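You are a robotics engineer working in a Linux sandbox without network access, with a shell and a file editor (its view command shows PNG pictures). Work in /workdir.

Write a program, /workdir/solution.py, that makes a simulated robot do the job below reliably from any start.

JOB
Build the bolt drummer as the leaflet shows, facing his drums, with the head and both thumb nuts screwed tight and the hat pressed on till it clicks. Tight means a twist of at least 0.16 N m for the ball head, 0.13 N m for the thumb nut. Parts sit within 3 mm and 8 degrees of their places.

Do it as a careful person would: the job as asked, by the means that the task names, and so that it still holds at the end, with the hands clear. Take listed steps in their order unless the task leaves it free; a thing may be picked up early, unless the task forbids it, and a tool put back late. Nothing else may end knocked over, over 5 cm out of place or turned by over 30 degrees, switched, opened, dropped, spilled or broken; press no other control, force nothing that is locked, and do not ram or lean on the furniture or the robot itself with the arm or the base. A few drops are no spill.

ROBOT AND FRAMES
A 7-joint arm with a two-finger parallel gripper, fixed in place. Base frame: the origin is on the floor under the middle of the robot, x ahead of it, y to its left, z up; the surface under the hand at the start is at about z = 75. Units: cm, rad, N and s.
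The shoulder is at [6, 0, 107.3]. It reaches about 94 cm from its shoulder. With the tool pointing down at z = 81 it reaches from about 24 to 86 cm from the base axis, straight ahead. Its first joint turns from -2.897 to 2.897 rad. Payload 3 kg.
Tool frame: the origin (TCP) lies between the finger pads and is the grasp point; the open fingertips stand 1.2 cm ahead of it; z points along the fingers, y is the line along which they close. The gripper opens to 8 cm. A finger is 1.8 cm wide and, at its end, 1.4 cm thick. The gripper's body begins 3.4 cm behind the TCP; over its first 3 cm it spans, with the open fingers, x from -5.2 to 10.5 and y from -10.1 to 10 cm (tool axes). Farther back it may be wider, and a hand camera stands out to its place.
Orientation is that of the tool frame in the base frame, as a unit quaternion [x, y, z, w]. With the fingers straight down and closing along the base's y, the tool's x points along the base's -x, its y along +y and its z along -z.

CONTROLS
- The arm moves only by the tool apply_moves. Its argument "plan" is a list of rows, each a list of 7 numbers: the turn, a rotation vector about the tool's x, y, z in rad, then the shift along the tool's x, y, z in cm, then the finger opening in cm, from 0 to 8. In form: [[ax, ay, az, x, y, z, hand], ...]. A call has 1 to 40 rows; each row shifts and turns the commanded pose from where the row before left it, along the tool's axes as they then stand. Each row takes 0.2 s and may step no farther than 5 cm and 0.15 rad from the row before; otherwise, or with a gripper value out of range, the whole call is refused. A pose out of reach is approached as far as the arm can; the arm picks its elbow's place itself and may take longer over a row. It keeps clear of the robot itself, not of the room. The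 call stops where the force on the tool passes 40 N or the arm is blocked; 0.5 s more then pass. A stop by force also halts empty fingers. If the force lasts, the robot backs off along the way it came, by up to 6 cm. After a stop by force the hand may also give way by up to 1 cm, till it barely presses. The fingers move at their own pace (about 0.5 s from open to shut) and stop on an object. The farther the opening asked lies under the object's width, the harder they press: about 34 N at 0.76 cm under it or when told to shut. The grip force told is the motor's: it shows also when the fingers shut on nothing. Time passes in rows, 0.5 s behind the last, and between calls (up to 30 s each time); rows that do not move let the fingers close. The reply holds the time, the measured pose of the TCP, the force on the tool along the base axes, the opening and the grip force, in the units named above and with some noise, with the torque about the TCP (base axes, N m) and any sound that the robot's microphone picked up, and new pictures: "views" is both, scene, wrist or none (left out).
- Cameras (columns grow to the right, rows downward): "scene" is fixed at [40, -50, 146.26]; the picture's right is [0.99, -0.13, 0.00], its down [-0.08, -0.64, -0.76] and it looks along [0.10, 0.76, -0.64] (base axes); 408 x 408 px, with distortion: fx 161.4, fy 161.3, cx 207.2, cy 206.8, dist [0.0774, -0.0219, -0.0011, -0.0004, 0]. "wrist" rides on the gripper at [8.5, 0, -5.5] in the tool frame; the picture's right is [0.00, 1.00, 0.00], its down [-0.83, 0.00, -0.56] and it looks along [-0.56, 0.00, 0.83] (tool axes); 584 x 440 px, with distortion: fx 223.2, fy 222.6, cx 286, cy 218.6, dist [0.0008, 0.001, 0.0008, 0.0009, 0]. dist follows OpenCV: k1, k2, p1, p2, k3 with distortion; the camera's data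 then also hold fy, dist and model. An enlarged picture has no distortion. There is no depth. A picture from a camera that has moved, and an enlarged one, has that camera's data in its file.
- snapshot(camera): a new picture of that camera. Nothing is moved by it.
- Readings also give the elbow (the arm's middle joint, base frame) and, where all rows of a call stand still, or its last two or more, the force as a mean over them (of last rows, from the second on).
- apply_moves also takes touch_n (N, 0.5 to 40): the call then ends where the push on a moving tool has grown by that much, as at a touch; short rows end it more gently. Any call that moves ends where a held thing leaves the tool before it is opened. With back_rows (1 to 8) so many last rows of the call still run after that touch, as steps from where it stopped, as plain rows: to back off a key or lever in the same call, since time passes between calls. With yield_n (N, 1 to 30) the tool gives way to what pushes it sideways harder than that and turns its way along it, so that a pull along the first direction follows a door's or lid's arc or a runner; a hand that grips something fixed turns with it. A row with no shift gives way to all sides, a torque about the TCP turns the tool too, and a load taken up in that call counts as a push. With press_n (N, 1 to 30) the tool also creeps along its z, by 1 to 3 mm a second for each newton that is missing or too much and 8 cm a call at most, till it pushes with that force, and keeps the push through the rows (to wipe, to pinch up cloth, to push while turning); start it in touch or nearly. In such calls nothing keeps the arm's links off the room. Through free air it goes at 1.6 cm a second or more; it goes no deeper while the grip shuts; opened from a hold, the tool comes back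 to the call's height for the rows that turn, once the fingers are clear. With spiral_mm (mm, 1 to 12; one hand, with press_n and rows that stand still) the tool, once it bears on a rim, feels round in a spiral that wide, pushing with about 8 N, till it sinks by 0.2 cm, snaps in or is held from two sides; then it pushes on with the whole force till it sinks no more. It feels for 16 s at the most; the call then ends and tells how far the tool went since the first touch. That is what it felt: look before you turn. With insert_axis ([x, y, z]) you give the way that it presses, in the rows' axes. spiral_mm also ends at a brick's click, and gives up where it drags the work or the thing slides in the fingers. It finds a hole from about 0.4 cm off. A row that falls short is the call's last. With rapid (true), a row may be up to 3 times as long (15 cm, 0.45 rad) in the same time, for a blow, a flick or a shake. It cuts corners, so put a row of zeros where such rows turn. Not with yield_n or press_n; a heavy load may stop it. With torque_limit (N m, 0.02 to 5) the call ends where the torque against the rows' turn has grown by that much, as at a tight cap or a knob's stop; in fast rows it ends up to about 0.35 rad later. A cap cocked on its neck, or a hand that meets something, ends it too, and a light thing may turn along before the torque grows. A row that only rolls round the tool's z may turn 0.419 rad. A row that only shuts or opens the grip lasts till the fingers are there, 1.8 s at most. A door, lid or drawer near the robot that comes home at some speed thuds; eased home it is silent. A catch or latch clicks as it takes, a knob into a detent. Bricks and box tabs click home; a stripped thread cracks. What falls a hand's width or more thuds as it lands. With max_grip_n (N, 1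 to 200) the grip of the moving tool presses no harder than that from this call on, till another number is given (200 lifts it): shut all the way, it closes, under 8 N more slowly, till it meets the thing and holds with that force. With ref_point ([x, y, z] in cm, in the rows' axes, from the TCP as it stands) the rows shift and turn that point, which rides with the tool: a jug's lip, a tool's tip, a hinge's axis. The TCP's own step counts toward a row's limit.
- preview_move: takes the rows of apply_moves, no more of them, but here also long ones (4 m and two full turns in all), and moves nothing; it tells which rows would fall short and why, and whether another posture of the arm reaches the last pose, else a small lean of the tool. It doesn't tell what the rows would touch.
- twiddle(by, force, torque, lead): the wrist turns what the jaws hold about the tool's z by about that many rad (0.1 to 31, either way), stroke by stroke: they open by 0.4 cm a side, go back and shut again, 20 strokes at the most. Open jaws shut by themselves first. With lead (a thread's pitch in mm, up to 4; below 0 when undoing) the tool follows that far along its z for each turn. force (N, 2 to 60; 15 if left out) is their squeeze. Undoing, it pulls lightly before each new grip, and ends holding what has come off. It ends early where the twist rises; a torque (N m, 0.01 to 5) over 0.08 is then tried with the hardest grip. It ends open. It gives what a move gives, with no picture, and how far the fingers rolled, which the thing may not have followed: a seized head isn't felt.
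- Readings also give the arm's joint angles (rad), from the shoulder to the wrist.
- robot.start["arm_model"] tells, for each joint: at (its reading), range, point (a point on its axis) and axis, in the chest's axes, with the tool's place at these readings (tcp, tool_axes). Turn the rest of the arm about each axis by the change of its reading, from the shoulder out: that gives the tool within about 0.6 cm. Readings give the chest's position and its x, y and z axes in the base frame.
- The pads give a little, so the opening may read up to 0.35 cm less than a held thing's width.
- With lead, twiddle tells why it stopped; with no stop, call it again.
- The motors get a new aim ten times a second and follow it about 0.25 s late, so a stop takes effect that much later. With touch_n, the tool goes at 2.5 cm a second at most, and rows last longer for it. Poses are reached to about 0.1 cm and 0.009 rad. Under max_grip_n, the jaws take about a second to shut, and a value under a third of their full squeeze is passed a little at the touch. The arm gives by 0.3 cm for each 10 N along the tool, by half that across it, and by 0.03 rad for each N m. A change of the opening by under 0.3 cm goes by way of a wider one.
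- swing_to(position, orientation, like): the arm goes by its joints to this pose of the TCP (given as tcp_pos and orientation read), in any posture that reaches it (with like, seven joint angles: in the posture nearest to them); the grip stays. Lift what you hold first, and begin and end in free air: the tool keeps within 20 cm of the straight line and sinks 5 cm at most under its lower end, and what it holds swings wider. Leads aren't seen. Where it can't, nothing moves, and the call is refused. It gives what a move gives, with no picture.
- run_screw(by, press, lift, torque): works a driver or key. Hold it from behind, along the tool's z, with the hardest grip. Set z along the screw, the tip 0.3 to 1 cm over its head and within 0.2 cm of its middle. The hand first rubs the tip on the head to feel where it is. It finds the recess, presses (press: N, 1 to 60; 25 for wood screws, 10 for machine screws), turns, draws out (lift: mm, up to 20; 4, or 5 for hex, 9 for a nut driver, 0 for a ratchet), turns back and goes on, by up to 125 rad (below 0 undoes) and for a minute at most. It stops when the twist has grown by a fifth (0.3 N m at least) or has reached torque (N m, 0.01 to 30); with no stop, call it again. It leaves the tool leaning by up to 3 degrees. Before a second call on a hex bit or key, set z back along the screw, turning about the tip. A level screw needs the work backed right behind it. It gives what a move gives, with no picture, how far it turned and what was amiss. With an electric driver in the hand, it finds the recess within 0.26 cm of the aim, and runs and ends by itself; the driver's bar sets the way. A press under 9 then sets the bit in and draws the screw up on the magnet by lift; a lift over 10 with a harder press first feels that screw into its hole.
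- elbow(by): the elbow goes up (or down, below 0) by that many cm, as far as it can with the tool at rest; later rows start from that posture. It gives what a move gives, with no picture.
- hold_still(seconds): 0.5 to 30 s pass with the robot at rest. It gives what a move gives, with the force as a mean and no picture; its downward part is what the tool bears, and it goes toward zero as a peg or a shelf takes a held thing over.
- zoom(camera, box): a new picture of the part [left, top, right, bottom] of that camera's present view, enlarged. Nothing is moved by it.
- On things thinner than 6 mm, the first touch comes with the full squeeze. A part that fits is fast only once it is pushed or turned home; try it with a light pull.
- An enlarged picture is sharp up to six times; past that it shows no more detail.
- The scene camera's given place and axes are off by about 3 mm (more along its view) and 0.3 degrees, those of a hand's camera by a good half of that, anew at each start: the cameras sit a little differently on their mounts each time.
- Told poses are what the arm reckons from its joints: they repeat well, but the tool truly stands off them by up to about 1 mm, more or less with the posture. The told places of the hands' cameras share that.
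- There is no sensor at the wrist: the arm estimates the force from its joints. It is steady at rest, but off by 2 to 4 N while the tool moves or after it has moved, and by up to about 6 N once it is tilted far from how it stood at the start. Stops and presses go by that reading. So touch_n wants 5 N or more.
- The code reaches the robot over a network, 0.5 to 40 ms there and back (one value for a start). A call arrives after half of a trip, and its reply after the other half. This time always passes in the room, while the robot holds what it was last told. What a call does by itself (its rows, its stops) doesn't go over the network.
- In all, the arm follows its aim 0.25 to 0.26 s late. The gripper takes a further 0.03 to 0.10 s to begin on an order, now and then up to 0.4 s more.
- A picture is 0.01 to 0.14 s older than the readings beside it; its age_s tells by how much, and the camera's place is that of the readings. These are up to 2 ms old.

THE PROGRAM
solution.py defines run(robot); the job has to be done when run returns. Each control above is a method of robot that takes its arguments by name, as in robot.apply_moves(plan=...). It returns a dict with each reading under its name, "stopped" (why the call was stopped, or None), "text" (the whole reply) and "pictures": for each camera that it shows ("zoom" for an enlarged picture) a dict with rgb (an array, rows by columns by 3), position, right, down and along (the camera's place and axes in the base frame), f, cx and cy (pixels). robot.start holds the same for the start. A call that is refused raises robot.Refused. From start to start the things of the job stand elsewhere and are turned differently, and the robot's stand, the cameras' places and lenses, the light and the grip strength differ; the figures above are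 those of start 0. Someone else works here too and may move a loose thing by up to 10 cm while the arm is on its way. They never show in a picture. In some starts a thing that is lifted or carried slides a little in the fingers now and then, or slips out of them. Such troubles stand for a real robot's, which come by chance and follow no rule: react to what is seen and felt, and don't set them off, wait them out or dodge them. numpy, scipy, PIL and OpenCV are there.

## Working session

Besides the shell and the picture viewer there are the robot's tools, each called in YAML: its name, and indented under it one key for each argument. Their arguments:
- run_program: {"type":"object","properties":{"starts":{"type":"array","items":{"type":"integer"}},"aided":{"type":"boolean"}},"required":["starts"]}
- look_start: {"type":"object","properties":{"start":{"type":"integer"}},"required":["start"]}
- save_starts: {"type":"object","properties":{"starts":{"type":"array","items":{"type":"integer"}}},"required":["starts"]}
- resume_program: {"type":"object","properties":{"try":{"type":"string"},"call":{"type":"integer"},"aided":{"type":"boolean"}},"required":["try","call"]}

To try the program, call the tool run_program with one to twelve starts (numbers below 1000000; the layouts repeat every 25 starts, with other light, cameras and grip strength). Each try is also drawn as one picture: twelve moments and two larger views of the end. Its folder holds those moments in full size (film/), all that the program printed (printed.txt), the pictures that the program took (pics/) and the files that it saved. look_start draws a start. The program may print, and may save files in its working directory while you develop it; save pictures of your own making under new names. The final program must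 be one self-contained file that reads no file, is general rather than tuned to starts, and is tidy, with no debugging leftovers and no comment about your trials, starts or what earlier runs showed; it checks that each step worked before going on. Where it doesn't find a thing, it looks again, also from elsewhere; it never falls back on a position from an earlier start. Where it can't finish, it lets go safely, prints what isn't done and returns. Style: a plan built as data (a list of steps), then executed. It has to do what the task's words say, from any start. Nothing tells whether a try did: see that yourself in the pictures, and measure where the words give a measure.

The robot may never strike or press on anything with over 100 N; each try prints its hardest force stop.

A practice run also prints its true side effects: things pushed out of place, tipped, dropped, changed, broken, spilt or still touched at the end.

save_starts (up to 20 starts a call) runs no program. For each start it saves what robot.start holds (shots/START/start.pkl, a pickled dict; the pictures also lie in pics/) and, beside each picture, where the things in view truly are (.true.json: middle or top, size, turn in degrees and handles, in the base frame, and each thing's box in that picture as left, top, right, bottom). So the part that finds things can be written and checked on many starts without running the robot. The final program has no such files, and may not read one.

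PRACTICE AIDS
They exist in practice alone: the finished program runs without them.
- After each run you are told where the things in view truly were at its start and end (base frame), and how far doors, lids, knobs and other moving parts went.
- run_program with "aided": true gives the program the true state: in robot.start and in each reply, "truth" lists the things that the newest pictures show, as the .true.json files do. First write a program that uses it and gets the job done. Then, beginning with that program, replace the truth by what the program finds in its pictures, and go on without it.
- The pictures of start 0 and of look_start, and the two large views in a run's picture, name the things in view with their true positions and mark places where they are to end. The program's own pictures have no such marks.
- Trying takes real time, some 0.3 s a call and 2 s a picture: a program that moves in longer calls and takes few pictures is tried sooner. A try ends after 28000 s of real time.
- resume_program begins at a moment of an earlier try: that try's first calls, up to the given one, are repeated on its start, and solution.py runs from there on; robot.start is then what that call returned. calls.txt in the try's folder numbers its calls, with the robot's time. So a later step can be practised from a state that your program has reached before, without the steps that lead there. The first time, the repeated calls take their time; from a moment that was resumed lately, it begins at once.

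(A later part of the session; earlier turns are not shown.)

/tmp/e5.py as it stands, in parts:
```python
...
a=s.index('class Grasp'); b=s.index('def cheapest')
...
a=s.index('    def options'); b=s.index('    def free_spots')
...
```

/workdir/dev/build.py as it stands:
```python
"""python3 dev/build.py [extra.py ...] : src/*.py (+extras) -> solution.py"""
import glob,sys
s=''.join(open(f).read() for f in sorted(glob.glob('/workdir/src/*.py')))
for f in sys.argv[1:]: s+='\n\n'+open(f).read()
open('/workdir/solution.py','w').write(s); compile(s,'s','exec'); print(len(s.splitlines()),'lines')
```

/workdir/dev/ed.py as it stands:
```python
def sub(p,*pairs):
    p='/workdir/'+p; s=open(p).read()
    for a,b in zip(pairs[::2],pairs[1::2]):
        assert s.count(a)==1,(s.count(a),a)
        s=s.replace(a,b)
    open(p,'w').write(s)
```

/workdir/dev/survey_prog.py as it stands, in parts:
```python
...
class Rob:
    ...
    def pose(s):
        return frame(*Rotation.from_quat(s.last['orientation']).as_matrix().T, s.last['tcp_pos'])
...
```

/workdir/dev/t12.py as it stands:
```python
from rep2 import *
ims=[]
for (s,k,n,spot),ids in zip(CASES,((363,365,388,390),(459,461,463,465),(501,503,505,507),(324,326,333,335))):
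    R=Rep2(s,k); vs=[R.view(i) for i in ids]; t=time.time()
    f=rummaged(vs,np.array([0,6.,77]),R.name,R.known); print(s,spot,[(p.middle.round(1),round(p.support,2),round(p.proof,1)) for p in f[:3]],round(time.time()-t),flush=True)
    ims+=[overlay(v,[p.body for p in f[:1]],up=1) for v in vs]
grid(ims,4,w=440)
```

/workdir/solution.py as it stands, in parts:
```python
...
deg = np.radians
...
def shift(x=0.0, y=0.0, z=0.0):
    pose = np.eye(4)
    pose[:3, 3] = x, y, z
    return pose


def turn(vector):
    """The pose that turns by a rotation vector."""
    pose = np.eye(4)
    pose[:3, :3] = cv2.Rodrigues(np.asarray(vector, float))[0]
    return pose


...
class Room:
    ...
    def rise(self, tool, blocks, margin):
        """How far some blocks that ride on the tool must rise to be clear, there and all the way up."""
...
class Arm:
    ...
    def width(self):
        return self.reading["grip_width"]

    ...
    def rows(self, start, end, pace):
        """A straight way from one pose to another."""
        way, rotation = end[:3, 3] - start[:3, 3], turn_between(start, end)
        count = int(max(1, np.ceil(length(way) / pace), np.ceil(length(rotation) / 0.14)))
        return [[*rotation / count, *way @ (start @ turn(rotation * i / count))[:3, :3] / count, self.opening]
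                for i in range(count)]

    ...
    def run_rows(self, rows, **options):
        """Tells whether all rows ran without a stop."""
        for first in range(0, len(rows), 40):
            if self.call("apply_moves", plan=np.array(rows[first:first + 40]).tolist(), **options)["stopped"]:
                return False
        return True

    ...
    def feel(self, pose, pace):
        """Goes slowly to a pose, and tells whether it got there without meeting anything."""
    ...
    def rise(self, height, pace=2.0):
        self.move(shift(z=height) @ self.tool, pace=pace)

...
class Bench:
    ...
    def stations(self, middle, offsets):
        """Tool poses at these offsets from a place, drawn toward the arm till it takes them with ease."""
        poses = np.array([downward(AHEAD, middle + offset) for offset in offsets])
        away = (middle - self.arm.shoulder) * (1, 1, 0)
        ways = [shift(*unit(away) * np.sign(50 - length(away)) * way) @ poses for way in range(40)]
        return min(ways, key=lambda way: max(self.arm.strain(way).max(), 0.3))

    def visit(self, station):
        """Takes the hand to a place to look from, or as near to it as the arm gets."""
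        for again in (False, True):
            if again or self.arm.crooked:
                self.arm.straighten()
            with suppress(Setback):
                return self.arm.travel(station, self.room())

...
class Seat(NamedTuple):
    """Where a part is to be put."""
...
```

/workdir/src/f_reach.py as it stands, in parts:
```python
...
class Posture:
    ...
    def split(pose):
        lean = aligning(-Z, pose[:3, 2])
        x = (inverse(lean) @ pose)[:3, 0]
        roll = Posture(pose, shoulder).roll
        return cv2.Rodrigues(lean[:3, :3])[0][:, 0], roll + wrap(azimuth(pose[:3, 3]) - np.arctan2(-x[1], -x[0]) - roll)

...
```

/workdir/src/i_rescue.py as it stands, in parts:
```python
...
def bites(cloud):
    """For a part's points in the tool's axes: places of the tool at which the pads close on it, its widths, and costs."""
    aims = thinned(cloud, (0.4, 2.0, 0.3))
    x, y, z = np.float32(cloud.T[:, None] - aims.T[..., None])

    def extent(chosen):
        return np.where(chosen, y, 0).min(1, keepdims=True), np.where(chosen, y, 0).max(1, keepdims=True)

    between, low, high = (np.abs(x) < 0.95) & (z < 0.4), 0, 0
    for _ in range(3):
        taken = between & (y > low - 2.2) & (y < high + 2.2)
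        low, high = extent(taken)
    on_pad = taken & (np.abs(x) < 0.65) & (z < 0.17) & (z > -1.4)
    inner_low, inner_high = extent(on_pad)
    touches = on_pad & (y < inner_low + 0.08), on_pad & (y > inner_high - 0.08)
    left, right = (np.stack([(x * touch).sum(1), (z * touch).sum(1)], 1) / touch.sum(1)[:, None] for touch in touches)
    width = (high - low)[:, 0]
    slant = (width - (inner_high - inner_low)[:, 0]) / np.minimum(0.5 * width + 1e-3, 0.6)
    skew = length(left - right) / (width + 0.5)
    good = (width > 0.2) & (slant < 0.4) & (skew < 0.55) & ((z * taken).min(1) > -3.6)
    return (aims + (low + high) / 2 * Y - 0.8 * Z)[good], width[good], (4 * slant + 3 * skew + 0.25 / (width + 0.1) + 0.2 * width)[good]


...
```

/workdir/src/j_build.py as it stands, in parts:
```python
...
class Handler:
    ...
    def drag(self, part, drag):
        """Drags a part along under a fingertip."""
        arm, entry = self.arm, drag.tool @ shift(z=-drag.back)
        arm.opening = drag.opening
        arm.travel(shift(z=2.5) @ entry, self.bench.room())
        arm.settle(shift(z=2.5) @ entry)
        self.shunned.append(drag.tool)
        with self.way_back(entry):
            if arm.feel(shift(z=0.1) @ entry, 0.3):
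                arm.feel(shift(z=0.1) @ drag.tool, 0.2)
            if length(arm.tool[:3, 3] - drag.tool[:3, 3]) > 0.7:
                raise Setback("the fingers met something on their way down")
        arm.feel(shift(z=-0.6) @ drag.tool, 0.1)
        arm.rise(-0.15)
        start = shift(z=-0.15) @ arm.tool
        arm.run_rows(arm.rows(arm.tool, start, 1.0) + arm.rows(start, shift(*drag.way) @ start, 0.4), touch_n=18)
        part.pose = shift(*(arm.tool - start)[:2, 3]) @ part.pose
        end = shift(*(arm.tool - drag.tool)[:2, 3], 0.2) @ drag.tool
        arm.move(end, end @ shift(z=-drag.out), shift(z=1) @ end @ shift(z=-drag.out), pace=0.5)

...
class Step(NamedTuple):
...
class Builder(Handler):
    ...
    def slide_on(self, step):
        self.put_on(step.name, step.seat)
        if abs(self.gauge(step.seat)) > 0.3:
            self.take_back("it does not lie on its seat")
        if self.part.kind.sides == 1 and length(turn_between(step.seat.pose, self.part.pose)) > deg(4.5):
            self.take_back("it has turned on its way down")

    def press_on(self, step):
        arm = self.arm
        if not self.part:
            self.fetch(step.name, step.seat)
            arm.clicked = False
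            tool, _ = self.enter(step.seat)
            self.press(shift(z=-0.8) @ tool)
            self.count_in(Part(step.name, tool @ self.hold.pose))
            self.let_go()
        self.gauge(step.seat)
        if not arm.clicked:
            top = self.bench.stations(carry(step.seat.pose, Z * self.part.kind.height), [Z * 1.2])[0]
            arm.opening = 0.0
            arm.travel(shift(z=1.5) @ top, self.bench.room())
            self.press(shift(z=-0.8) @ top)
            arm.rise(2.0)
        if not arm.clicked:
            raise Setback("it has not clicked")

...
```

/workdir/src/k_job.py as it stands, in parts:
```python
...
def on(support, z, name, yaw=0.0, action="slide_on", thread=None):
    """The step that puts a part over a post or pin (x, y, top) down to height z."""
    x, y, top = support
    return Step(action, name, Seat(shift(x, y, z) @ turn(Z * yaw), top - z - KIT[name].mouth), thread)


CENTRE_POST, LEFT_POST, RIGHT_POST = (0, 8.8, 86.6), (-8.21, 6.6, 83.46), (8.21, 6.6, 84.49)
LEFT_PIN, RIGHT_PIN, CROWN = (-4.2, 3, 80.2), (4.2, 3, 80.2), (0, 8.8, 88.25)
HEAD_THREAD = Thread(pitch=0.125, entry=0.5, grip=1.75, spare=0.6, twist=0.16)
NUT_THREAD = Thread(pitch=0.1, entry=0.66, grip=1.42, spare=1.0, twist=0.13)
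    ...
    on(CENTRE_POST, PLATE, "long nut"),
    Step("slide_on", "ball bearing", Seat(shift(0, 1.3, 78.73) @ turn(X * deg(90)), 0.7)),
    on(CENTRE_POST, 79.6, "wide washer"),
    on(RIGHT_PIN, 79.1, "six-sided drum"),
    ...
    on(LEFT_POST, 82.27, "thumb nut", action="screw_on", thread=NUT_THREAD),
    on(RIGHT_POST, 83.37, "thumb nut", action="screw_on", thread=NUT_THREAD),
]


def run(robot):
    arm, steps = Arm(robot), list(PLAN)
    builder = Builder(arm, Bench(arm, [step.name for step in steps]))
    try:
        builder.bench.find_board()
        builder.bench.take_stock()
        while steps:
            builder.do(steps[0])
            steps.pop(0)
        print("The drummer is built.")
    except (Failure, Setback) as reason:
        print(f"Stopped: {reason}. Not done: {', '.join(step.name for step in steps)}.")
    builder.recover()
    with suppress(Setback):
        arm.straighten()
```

```bash
cd /workdir/dev && export OMP_NUM_THREADS=1 OPENBLAS_NUM_THREADS=1 && cat ed.py && python3 - <<'EOF'
from ed import *
sub('src/j_build.py','''        arm.feel(shift(z=-0.6) @ drag.tool, 0.1)
        arm.rise(-0.15)
        start = shift(z=-0.15) @ arm.tool
        arm.run_rows(arm.rows(arm.tool, start, 1.0) + arm.rows(start, shift(*drag.way) @ start, 0.4), touch_n=18)
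        part.pose = shift(*(arm.tool - start)[:2, 3]) @ part.pose
''','''        arm.feel(shift(z=-0.6) @ drag.tool, 0.1)
        arm.rise(-0.25)
        start = arm.tool
        arm.run_rows(arm.rows(start, shift(*drag.way) @ start, 0.4), touch_n=15)
        part.pose = shift(*(arm.tool - start)[:2, 3]) @ part.pose
''','''    def press_on(self, step):
''','''    def check(self, step):
        """Makes sure that a part which only rests on its seat has not been knocked off since."""
        self.part = next((part for part in self.bench.built if part.name == step.name), None)
        self.bench.visit(self.bench.stations(step.seat.pose[:3, 3], [(0, -3, 11)])[0])
        self.slide_on(step)

    def press_on(self, step):
''')
sub('src/k_job.py','''HEAD_THREAD =''','''CRADLE = Seat(shift(0, 1.3, 78.73) @ turn(X * deg(90)), lead=0.7)
HEAD_THREAD =''','''    Step("slide_on", "ball bearing", Seat(shift(0, 1.3, 78.73) @ turn(X * deg(90)), 0.7)),
''','''    Step("slide_on", "ball bearing", CRADLE),
''','''    on(RIGHT_POST, 83.37, "thumb nut", action="screw_on", thread=NUT_THREAD),
''','''    on(RIGHT_POST, 83.37, "thumb nut", action="screw_on", thread=NUT_THREAD),
    Step("check", "ball bearing", CRADLE),
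''','''[step.name for step in steps]))''','''[step.name for step in steps if step.action != "check"]))''',
'''        print(f"Stopped: {reason}. Not done: {', '.join(step.name for step in steps)}.")''',
'''        print(f"Stopped: {reason}. Not done:", ", ".join(f"{step.action} {step.name}" for step in steps))''')
EOF
cd /workdir && python3 dev/build.py && cat > dev/unused.py <<'EOF'
import ast,re,collections,builtins
s=open('/workdir/solution.py').read(); t=ast.parse(s)
words=collections.Counter(re.findall(r'[A-Za-z_]\w*',s))
names=set()
for n in ast.walk(t):
    if isinstance(n,(ast.FunctionDef,ast.ClassDef)): names.add(n.name)
    if isinstance(n,ast.Name) and isinstance(n.ctx,ast.Store): names.add(n.id)
    if isinstance(n,ast.alias): names.add(n.asname or n.name)
    if isinstance(n,ast.arg): names.add(n.arg)
print('once:',[n for n in names if words[n]<2])
print('undefined:',{n.id for n in ast.walk(t) if isinstance(n,ast.Name) and isinstance(n.ctx,ast.Load) and n.id not in names and not hasattr(builtins,n.id)})
for f in ast.walk(t):
    if isinstance(f,ast.FunctionDef):
        st={n.id for n in ast.walk(f) if isinstance(n,ast.Name) and isinstance(n.ctx,ast.Store)}|{a.arg for a in f.args.args}
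        ld={n.id for n in ast.walk(f) if isinstance(n,ast.Name) and isinstance(n.ctx,ast.Load)}
        if st-ld-{'_','self'}: print(f.name,st-ld-{'_','self'})
print('long',[(i+1,len(l)) for i,l in enumerate(s.splitlines()) if len(l)>130])
EOF
python3 dev/unused.py; cd dev; timeout 100 python3 t12.py
```

```text
def sub(p,*pairs):
    p='/workdir/'+p; s=open(p).read()
    for a,b in zip(pairs[::2],pairs[1::2]):
        assert s.count(a)==1,(s.count(a),a)
        s=s.replace(a,b)
    open(p,'w').write(s)
2546 lines
once: []
undefined: {'refusal', 'setback', 'reason'}
outline {'eye'}
outline {'eye'}
skin {'step'}
long [(1828, 136)]
2 [-6.6, 8.6, 78.8] [(array([-7. , 10.3, 77.6]), 0.4, 38.8)] 16
7 [-0.6, 15.8, 78.4] [(array([-0.6, 15.3, 76.2]), 0.48, 51.5)] 11
12 [-1.2, 7.9, 80] [(array([-1.7, 10.2, 80.2]), 0.49, 33.5), (array([-1.7, 10.2, 80.2]), 0.49, 33.4)] 12
1 [0.1, 5.3, 78.5] [(array([ 0.1,  3.4, 77.3]), 0.43, 38.0), (array([ 0.1,  3.5, 77.2]), 0.38, 30.2)] 12
```

```bash
cd /workdir/dev && python3 - <<'EOF'
from ed import *
sub('src/i_rescue.py','''    return (aims + (low + high) / 2 * Y - 0.8 * Z)[good], width[good], (4 * slant + 3 * skew + 0.25 / (width + 0.1) + 0.2 * width)[good]
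''','''    cost = 4 * slant + 3 * skew + 0.25 / (width + 0.1) + 0.2 * width
    return (aims + (low + high) / 2 * Y - 0.8 * Z)[good], width[good], cost[good]
''')
EOF
cd /workdir && python3 dev/build.py && python3 dev/unused.py && python3 -c "import solution" && cp solution.py dev/old/solution_v11.py && rm -rf __pycache__
```

```text
2547 lines
once: []
undefined: {'refusal', 'setback', 'reason'}
outline {'eye'}
outline {'eye'}
skin {'step'}
long []
```

run_program:
  starts: [62,63,64,65,66]

```text
start 62: the program ran to its end; ended at 1296 s after 710 calls; force stops 0; side effects: none; picture: runs/038_start62/film.png
truly, at the start (base frame, cm): long nut middle [29.9, 77.7, 76.5], turned 97.0 degrees; wide washer middle [49.1, 46.3, 76.9], turned -45.0 degrees; leg nut middle [34.2, 70.6, 76.0], turned -19.0 degrees; coil spring middle [54.7, 34.7, 77.1], turned 23.0 degrees; arm nut middle [50.4, 29.9, 77.3], turned -45.0 degrees; steel sleeve middle [43.5, 32.9, 77.9], turned -45.0 degrees; small cymbal middle [11.7, 71.1, 76.9], turned -45.0 degrees; felt washer middle [21.2, 50.2, 76.8], turned -45.0 degrees; small cymbal middle [58.0, 37.5, 76.9], turned -45.0 degrees; tall sleeve middle [18.0, 66.8, 78.9], turned -45.0 degrees; large cymbal middle [7.1, 63.6, 76.9], turned -45.0 degrees; brass sleeve middle [5.2, 72.9, 76.2], turned 11.0 degrees; brass sleeve middle [49.4, 38.4, 76.8], turned 135.0 degrees; copper drum middle [29.8, 37.3, 76.4], turned -32.0 degrees; six-sided drum middle [28.1, 28.4, 75.8], turned -5.0 degrees; ball bearing middle [41.2, 30.4, 77.6], turned 124.0 degrees
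truly, at the end (base frame, cm): long nut middle [37.9, 55.9, 78.1], turned -166.0 degrees; wide washer middle [37.9, 55.9, 79.7], turned -46.0 degrees; leg nut middle [36.8, 54.8, 79.0], turned -46.0 degrees; coil spring middle [37.9, 55.9, 82.6], turned 21.0 degrees; arm nut middle [36.3, 54.4, 83.7], turned -46.0 degrees; steel sleeve middle [30.7, 60.3, 78.9], turned -1.0 degrees; small cymbal middle [30.6, 60.2, 82.0], turned -170.0 degrees; small cymbal middle [30.7, 60.2, 81.1], turned -47.0 degrees; tall sleeve middle [42.0, 48.5, 79.9], turned 178.0 degrees; large cymbal middle [42.0, 48.5, 83.1], turned -47.0 degrees; brass sleeve middle [36.7, 48.8, 77.8], turned 55.0 degrees; brass sleeve middle [30.9, 54.9, 77.8], turned 164.0 degrees; copper drum middle [30.8, 54.8, 79.9], turned -34.0 degrees; six-sided drum middle [36.7, 48.8, 79.9], turned 14.0 degrees; ball bearing middle [32.1, 50.3, 78.7], turned 134.0 degrees; ball head middle [37.9, 55.9, 86.7], turned -52.0 degrees
The drummer is built.

start 63: the program ran to its end; ended at 1402 s after 778 calls; force stops 1, the hardest at 40 N; side effects: none; picture: runs/038_start63/film.png
truly, at the start (base frame, cm): long nut middle [48.7, 57.2, 75.8], turned -40.0 degrees; wide washer middle [59.8, 35.7, 76.9], turned -45.0 degrees; leg nut middle [28.5, 64.0, 76.5], turned 160.0 degrees; coil spring middle [61.8, 29.4, 77.1], turned -146.0 degrees; arm nut middle [61.0, 19.3, 77.3], turned -45.0 degrees; steel sleeve middle [54.1, 22.3, 77.9], turned -45.0 degrees; small cymbal middle [22.3, 60.5, 76.9], turned -45.0 degrees; felt washer middle [31.8, 39.6, 76.8], turned -45.0 degrees; small cymbal middle [68.6, 26.9, 76.9], turned -45.0 degrees; tall sleeve middle [28.6, 56.2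, 78.9], turned -45.0 degrees; large cymbal middle [17.7, 53.0, 76.9], turned -45.0 degrees; brass sleeve middle [12.5, 56.8, 76.8], turned -24.0 degrees; brass sleeve middle [63.2, 24.6, 76.8], turned -92.0 degrees; copper drum middle [24.8, 43.3, 76.4], turned 38.0 degrees; six-sided drum middle [33.7, 22.6, 75.8], turned -174.0 degrees; ball bearing middle [56.5, 26.0, 77.6], turned 131.0 degrees
truly, at the end (base frame, cm): long nut middle [48.4, 45.3, 78.1], turned 14.0 degrees; wide washer middle [48.4, 45.4, 79.7], turned -15.0 degrees; leg nut middle [47.3, 44.3, 79.0], turned -46.0 degrees; coil spring middle [48.5, 45.3, 82.6], turned -148.0 degrees; arm nut middle [46.8, 43.8, 83.7], turned -44.0 degrees; steel sleeve middle [41.1, 49.6, 78.9], turned -37.0 degrees; small cymbal middle [41.1, 49.6, 82.0], turned -49.0 degrees; small cymbal middle [41.1, 49.6, 81.1], turned -91.0 degrees; tall sleeve middle [52.6, 38.0, 79.9], turned 179.0 degrees; large cymbal middle [52.5, 38.0, 83.1], turned -39.0 degrees; brass sleeve middle [47.3, 38.3, 77.8], turned -114.0 degrees; brass sleeve middle [41.3, 44.3, 77.8], turned -77.0 degrees; copper drum middle [41.3, 44.3, 79.9], turned 38.0 degrees; six-sided drum middle [47.3, 38.3, 79.9], turned -166.0 degrees; ball bearing middle [42.7, 39.7, 78.7], turned 135.0 degrees; ball head middle [48.4, 45.4, 86.7], turned -116.0 degrees
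ball head: stopped in row 4: the held thing left the tool; the commanded pose is now the measured one
thumb nut: stopped in row 3: the held thing left the tool; the commanded pose is now the measured one
The drummer is built.

start 64: the program ran to its end; ended at 1316 s after 735 calls; force stops 0; side effects: none; picture: runs/038_start64/film.png
truly, at the start (base frame, cm): long nut middle [38.1, 69.9, 77.1], turned 147.0 degrees; wide washer middle [66.8, 35.7, 76.9], turned -45.0 degrees; leg nut middle [32.6, 65.0, 76.5], turned 60.0 degrees; coil spring middle [67.5, 28.2, 77.1], turned 19.0 degrees; arm nut middle [46.2, 21.7, 77.1], turned -93.0 degrees; steel sleeve middle [61.2, 22.3, 77.9], turned -45.0 degrees; small cymbal middle [29.3, 60.5, 76.9], turned -45.0 degrees; felt washer middle [38.9, 39.6, 76.8], turned -45.0 degrees; small cymbal middle [75.6, 26.9, 76.9], turned -45.0 degrees; large cymbal middle [24.7, 53.0, 76.9], turned -45.0 degrees; brass sleeve middle [46.4, 37.2, 76.8], turned 125.0 degrees; copper drum middle [38.3, 48.0, 76.4], turned 49.0 degrees; six-sided drum middle [18.3, 65.7, 75.8], turned 94.0 degrees; ball bearing middle [32.4, 30.0, 77.0], turned 61.0 degrees; ball head middle [54.7, 57.8, 76.5], turned 77.0 degrees; steel hat middle [42.5, 52.1, 76.2], turned 59.0 degrees
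truly, at the end (base frame, cm): long nut middle [55.5, 45.4, 78.1], turned -166.0 degrees; wide washer middle [55.5, 45.3, 79.7], turned -47.0 degrees; leg nut middle [54.4, 44.3, 79.0], turned -45.0 degrees; coil spring middle [55.5, 45.4, 82.6], turned 31.0 degrees; arm nut middle [54.0, 43.8, 83.7], turned -45.0 degrees; steel sleeve middle [48.2, 49.7, 78.9], turned -1.0 degrees; small cymbal middle [48.2, 49.7, 82.0], turned 116.0 degrees; small cymbal middle [48.2, 49.6, 81.1], turned -21.0 degrees; tall sleeve middle [59.7, 38.0, 79.9], turned -31.0 degrees; large cymbal middle [59.7, 38.0, 83.1], turned -46.0 degrees; brass sleeve middle [48.5, 44.2, 77.8], turned 131.0 degrees; brass sleeve middle [54.4, 38.3, 77.8], turned -128.0 degrees; copper drum middle [48.4, 44.2, 79.9], turned 94.0 degrees; six-sided drum middle [54.4, 38.3, 79.9], turned 14.0 degrees; ball bearing middle [49.8, 39.7, 78.7], turned -45.0 degrees; ball head middle [55.5, 45.4, 86.7], turned 40.0 degrees
brass sleeve: stopped in row 3: the held thing left the tool; the commanded pose is now the measured one
six-sided drum: the fingers did not close on it
six-sided drum: it is not where it was seen
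The drummer is built.

start 65: the program ran to its end; ended at 1259 s after 676 calls; force stops 0; side effects: none; picture: runs/038_start65/film.png
truly, at the start (base frame, cm): long nut middle [63.2, 25.7, 77.1], turned 8.0 degrees; wide washer middle [67.5, -12.0, 76.9], turned -90.0 degrees; leg nut middle [65.9, 34.6, 77.6], turned -145.0 degrees; coil spring middle [67.5, -18.5, 77.1], turned -90.0 degrees; arm nut middle [56.7, -24.5, 77.3], turned -90.0 degrees; steel sleeve middle [54.0, -17.5, 77.9], turned -90.0 degrees; small cymbal middle [58.5, 32.0, 76.9], turned -90.0 degrees; felt washer middle [50.5, 10.5, 76.8], turned -90.0 degrees; small cymbal middle [67.5, -24.5, 76.9], turned -90.0 degrees; tall sleeve middle [60.0, 24.5, 78.9], turned -90.0 degrees; large cymbal middle [50.0, 30.0, 76.9], turned -90.0 degrees; brass sleeve middle [45.3, 42.6, 76.2], turned 22.0 degrees; brass sleeve middle [58.4, 16.9, 76.8], turned 92.0 degrees; copper drum middle [38.7, -11.7, 75.8], turned -25.0 degrees; six-sided drum middle [49.6, 24.0, 76.4], turned 44.0 degrees; ball bearing middle [57.0, -11.9, 77.6], turned -70.0 degrees
truly, at the end (base frame, cm): long nut middle [66.3, 2.9, 78.1], turned 90.0 degrees; wide washer middle [66.3, 2.9, 79.7], turned 89.0 degrees; leg nut middle [64.8, 2.9, 79.0], turned -90.0 degrees; coil spring middle [66.3, 2.9, 82.6], turned -92.0 degrees; arm nut middle [64.1, 2.9, 83.7], turned -90.0 degrees; steel sleeve middle [64.1, 11.1, 78.9], turned -91.0 degrees; small cymbal middle [64.1, 11.1, 82.0], turned -48.0 degrees; small cymbal middle [64.1, 11.1, 81.1], turned 44.0 degrees; tall sleeve middle [64.0, -5.2, 79.9], turned -136.0 degrees; large cymbal middle [64.0, -5.2, 83.1], turned -91.0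 degrees; brass sleeve middle [60.5, 7.1, 77.8], turned 22.0 degrees; brass sleeve middle [60.5, -1.3, 77.8], turned 1.0 degrees; copper drum middle [60.5, 7.1, 79.9], turned -10.0 degrees; six-sided drum middle [60.5, -1.3, 79.9], turned 90.0 degrees; ball bearing middle [58.2, 2.9, 78.7], turned -90.0 degrees; ball head middle [66.3, 2.9, 86.7], turned 11.0 degrees
The drummer is built.

start 66: the program ran to its end; ended at 1349 s after 718 calls; force stops 0; side effects: none; picture: runs/038_start66/film.png
truly, at the start (base frame, cm): wide washer middle [52.7, 49.9, 76.9], turned -45.0 degrees; coil spring middle [56.6, 43.3, 77.1], turned 160.0 degrees; arm nut middle [44.9, 22.6, 77.1], turned -3.0 degrees; steel sleeve middle [47.0, 36.4, 77.9], turned -45.0 degrees; small cymbal middle [61.5, 41.0, 76.9], turned -45.0 degrees; large cymbal middle [10.6, 67.2, 76.9], turned -45.0 degrees; brass sleeve middle [37.7, 27.2, 75.6], turned 134.0 degrees; six-sided drum middle [24.9, 47.2, 76.4], turned 179.0 degrees; ball bearing middle [30.3, 49.6, 77.6], turned -157.0 degrees; steel hat middle [48.9, 47.5, 76.2], turned 130.0 degrees; thumb nut middle [33.1, 29.4, 75.5], turned 19.0 degrees; blue project board middle [35.0, 53.4, 77.3], turned -45.0 degrees; steel plinth middle [38.5, 56.9, 81.1], turned -45.0 degrees; drummer leaflet middle [63.5, 60.6, 88.3], turned -45.0 degrees; kitchen scale tare button middle [78.4, 25.4, 76.9], slid to -0.0 (shut 0.0, open 0.2)
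truly, at the end (base frame, cm): long nut middle [41.4, 59.3, 78.1], turned 133.0 degrees; wide washer middle [41.3, 59.4, 79.7], turned -47.0 degrees; leg nut middle [40.3, 58.3, 79.0], turned -45.0 degrees; coil spring middle [41.4, 59.3, 82.6], turned 159.0 degrees; arm nut middle [39.8, 57.7, 83.7], turned -45.0 degrees; steel sleeve middle [34.1, 63.7, 78.9], turned -40.0 degrees; small cymbal middle [34.1, 63.6, 82.0], turned -153.0 degrees; small cymbal middle [34.1, 63.6, 81.1], turned -32.0 degrees; tall sleeve middle [45.5, 52.0, 79.9], turned 178.0 degrees; large cymbal middle [45.4, 52.0, 83.1], turned 177.0 degrees; brass sleeve middle [34.3, 58.3, 77.8], turned -144.0 degrees; brass sleeve middle [40.2, 52.3, 77.8], turned 156.0 degrees; copper drum middle [34.3, 58.3, 79.9], turned -166.0 degrees; six-sided drum middle [40.2, 52.3, 79.9], turned 134.0 degrees; ball bearing middle [35.6, 53.7, 78.7], turned 134.0 degrees; ball head middle [41.4, 59.3, 86.7], turned -26.0 degrees
truly, parts that move: kitchen scale tare button slides from 0 (shut) to 2 (open) mm: -0 at the start, -0 to -0 on the way, -0 at the end; menu key slides from 0 (shut) to 4 (open) mm: -0 at the start, -0 to -0 on the way, -0 at the end; space key slides from 0 (shut) to 4 (open) mm: -0 at the start, -0 to -0 on the way, -0 at the end; right control key slides from 0 (shut) to 4 (open) mm: -0 at the start, -0 to -0 on the way, -0 at the end; v key slides from 0 (shut) to 4 (open) mm: -0 at the start, -0 to -0 on the way, -0 at the end; left alt key slides from 0 (shut) to 4 (open) mm: -0 at the start, -0 to -0 on the way, -0 at the end; left control key slides from 0 (shut) to 4 (open) mm: -0 at the start, -0 to -0 on the way, -0 at the end; system key slides from 0 (shut) to 4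 (open) mm: -0 at the start, -0 to -0 on the way, -0 at the end
The drummer is built.
```

```bash
cd /workdir; ls runs/038_start63 runs/038_start63/film; grep -n -i "force" runs/038_start63/calls.txt | head; head -5 runs/038_start63/calls.txt; for s in 62 63 64 65 66; do echo $s; grep -c "" runs/038_start$s/calls.txt; grep -i -n "twiddle" runs/038_start$s/calls.txt | cut -c1-260; done
```

```text
runs/038_start63:
calls.txt
film
film.png
pics
printed.txt
solution.py

runs/038_start63/film:
00_0s.png
01_37s.png
02_91s.png
03_133s.png
04_213s.png
05_347s.png
06_480s.png
07_735s.png
08_862s.png
09_1011s.png
10_1250s.png
11_1402s.png
1 0.0 s snapshot
2 1.9 s apply_moves
3 4.4 s apply_moves
4 5.4 s swing_to
5 7.2 s apply_moves
62
710
510:510 832.6 s twiddle
644:644 1120.3 s twiddle
700:700 1283.8 s twiddle
63
778
547:547 898.4 s twiddle
705:705 1222.0 s twiddle
768:768 1389.7 s twiddle
64
735
540:540 863.0 s twiddle
666:666 1139.2 s twiddle
725:725 1303.0 s twiddle
65
676
488:488 798.8 s twiddle
607:607 1076.3 s twiddle
666:666 1247.4 s twiddle
66
718
518:518 874.6 s twiddle
651:651 1169.3 s twiddle
708:708 1336.6 s twiddle
```

View /workdir/runs/038_start63/film.png

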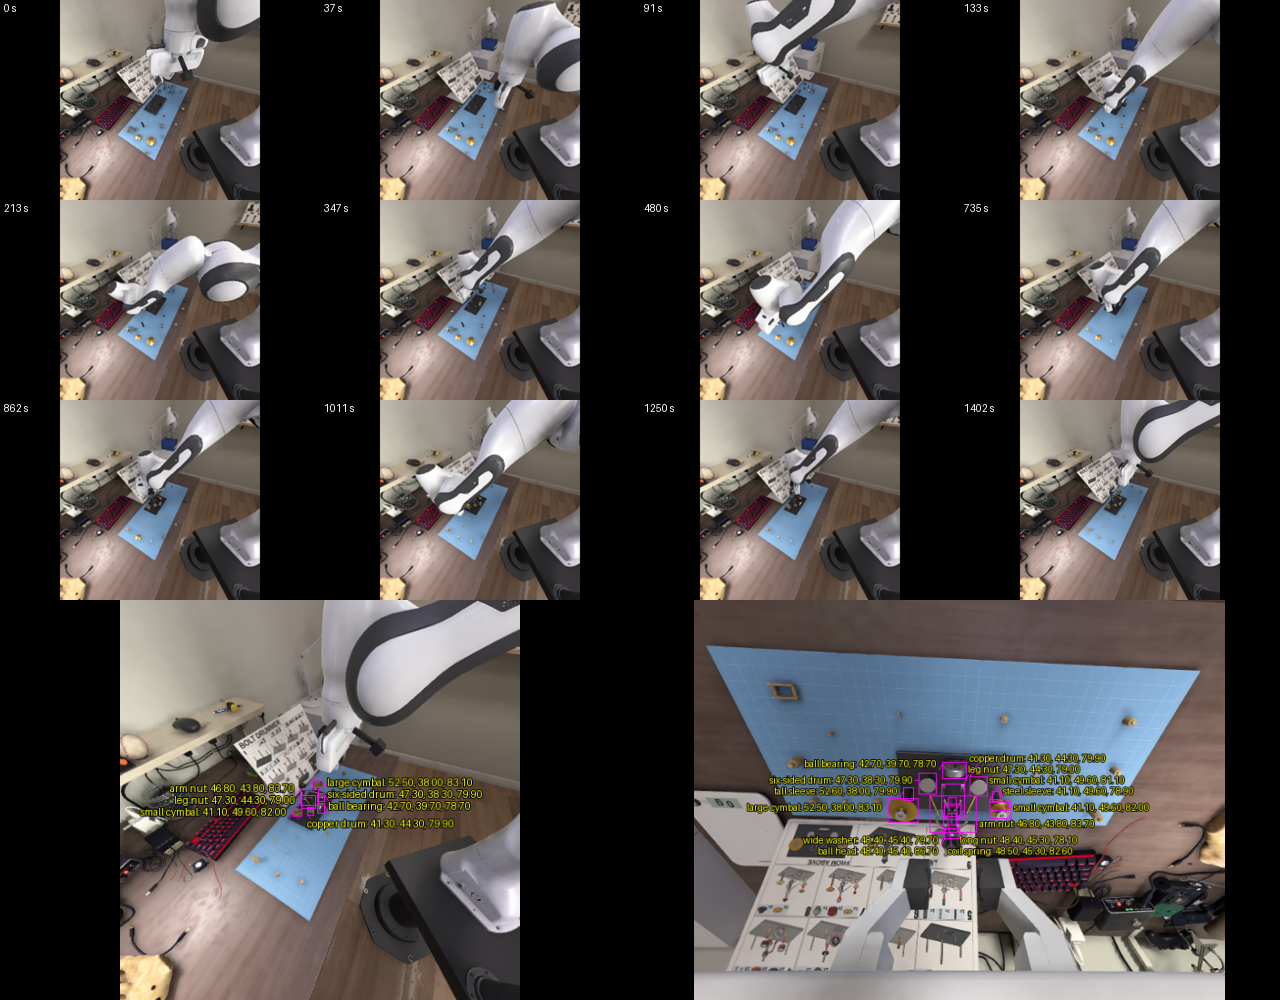

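```bash
cd /workdir && cat > dev/endpics.py <<'EOF'
import sys,glob,os,cv2,numpy as np
rows=[]
for d in sys.argv[1:]:
    calls=[l.split() for l in open(d+'/calls.txt')]
    tw=[int(c[0]) for c in calls if c[-1]=='twiddle']
    fs=sorted(glob.glob(d+'/pics/*_zoom.png'),key=lambda f:int(os.path.basename(f).split('_')[0])); ids=[int(os.path.basename(f).split('_')[0]) for f in fs]
    tw=[t for t in tw if not any(t<u<t+12 for u in tw)]
    pick=[next(f for f,i in zip(fs,ids) if i>t) for t in tw[-2:]]
    before=[f for f,i in zip(fs,ids) if i<tw[-1]]
    pick=[before[-3]]+pick+[fs[-1]]
    ims=[cv2.resize(cv2.imread(f),(400,300),interpolation=cv2.INTER_AREA) for f in pick]
    cv2.putText(ims[0],d.split('start')[-1],(5,25),0,.9,(0,255,255),2)
    rows.append(np.hstack(ims))
cv2.imwrite('dev/v.png',np.vstack(rows))
EOF
python3 dev/endpics.py runs/038_start6{2,3,4,5,6}
```

```text
(no output)
```

View /workdir/dev/v.png

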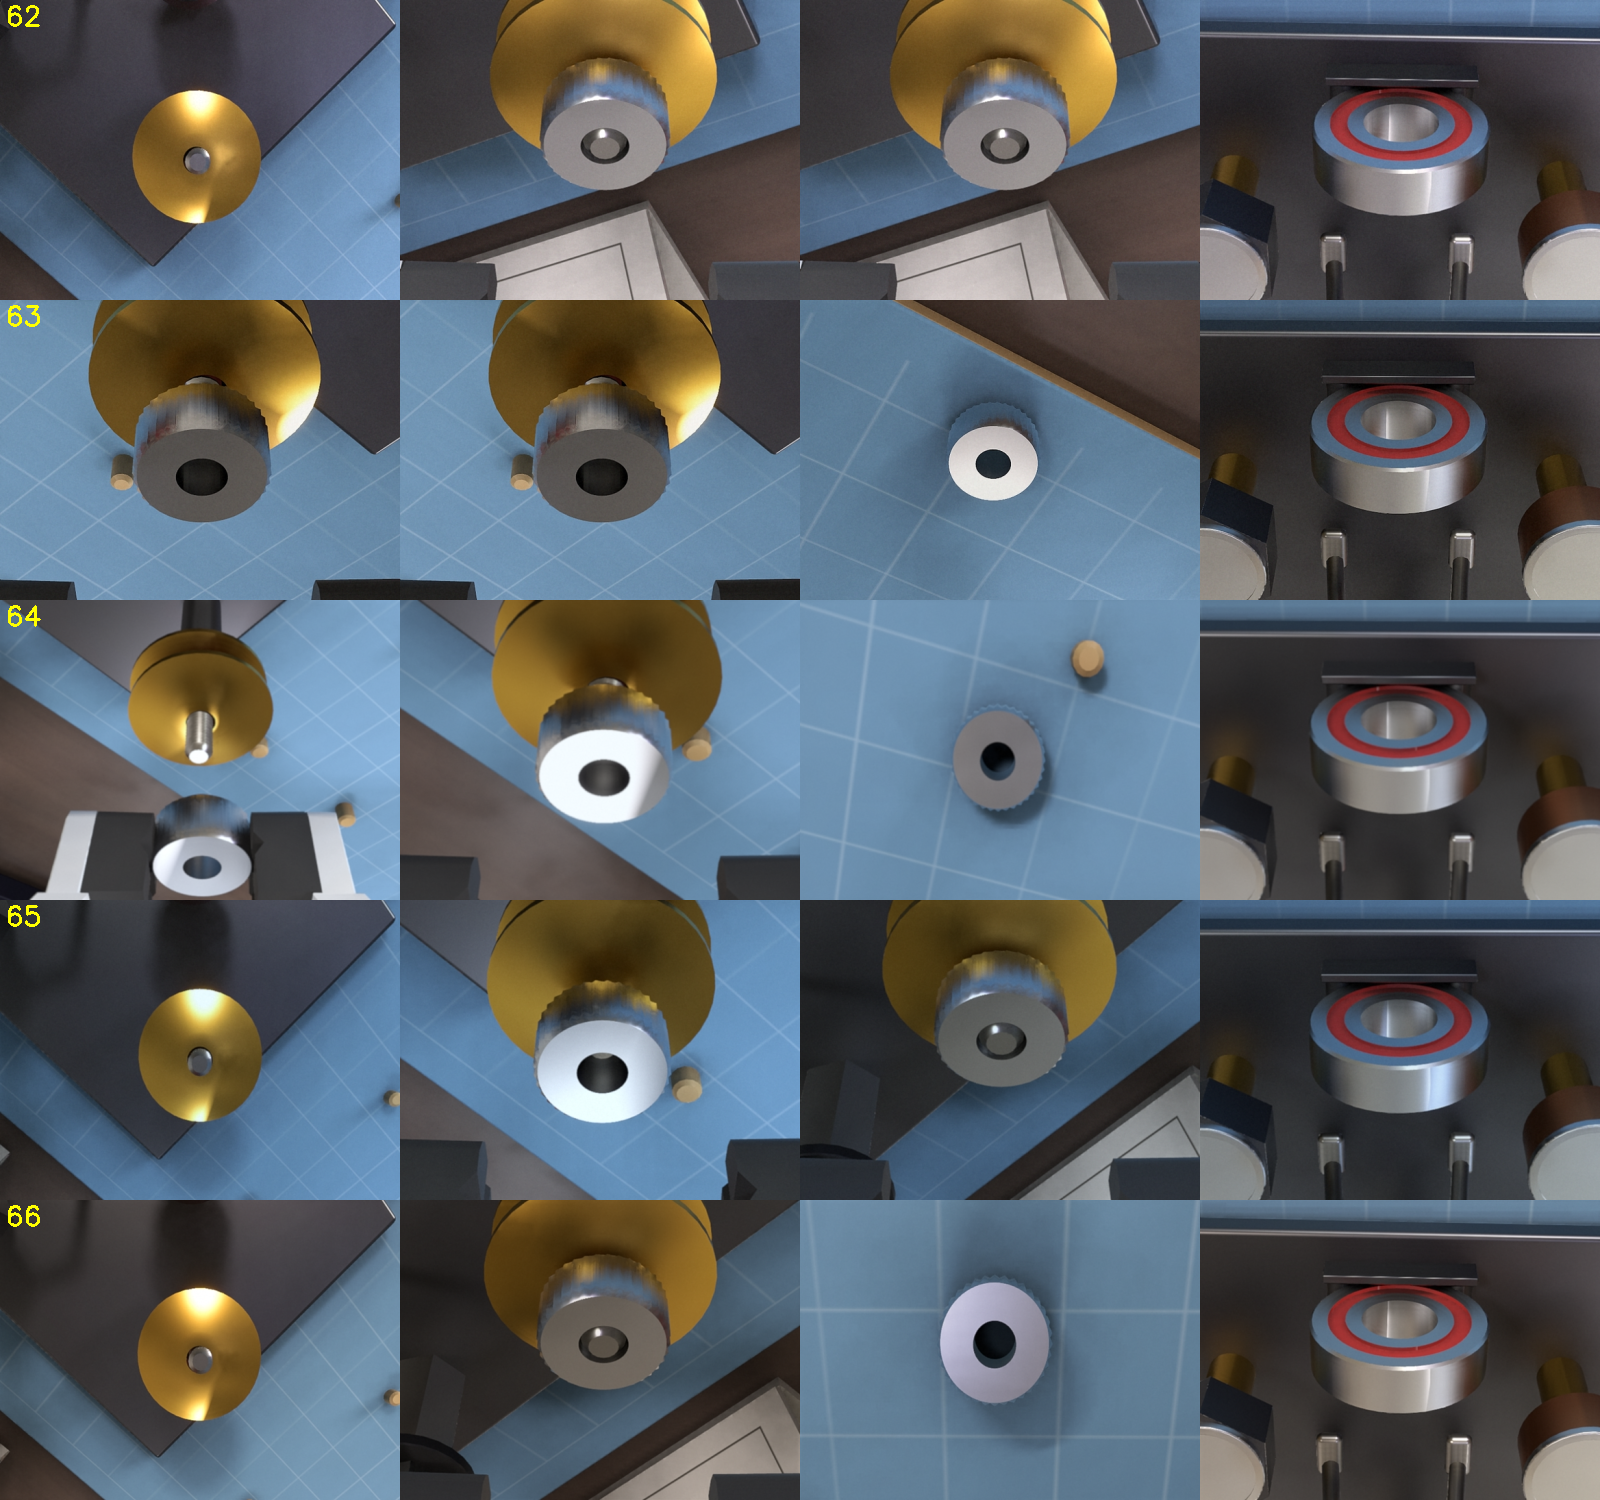

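```bash
cd /workdir && cat > dev/endpics.py <<'EOF'
import sys,glob,os,cv2,numpy as np
rows=[]
for d in sys.argv[1:]:
    calls=[l.split() for l in open(d+'/calls.txt')]
    tw=[int(c[0]) for c in calls if 'twiddle' in c]; ids=[int(c[0]) for c in calls if 'zoom' in c]
    fs=sorted(glob.glob(d+'/pics/*_zoom.png'),key=lambda f:int(os.path.basename(f).split('_')[0]))
    print(d,len(fs),len(ids),tw,[' '.join(c) for c in calls if len(c)>4][:5])
    tw=[t for t in tw if not any(t<u<t+22 for u in tw)]
    pick=[next(f for f,i in zip(fs,ids) if i>t) for t in tw[-3:]]
    # hat: the gauge picture is the last one before the left nut is fetched; take the reddest/nearest by hand
    ims=[cv2.resize(cv2.imread(f),(400,300),interpolation=cv2.INTER_AREA) for f in pick]
    f=sorted(glob.glob(d+'/film/*.png'))[-1]
    im=cv2.imread(d+'/film.png')[600:1000,640:1280]; ims.append(cv2.resize(im[130:280,220:420],(400,300),interpolation=cv2.INTER_CUBIC))
    cv2.putText(ims[0],d.split('start')[-1],(5,25),0,.9,(0,255,255),2)
    rows.append(np.hstack(ims))
cv2.imwrite('dev/v.png',np.vstack(rows))
EOF
python3 dev/endpics.py runs/038_start6{2,3,4,5,6}
```

```text
runs/038_start62 140 140 [510, 644, 700] []
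runs/038_start63 159 159 [547, 705, 768] []
runs/038_start64 152 152 [540, 666, 725] []
runs/038_start65 136 136 [488, 607, 666] []
runs/038_start66 142 142 [518, 651, 708] []
```

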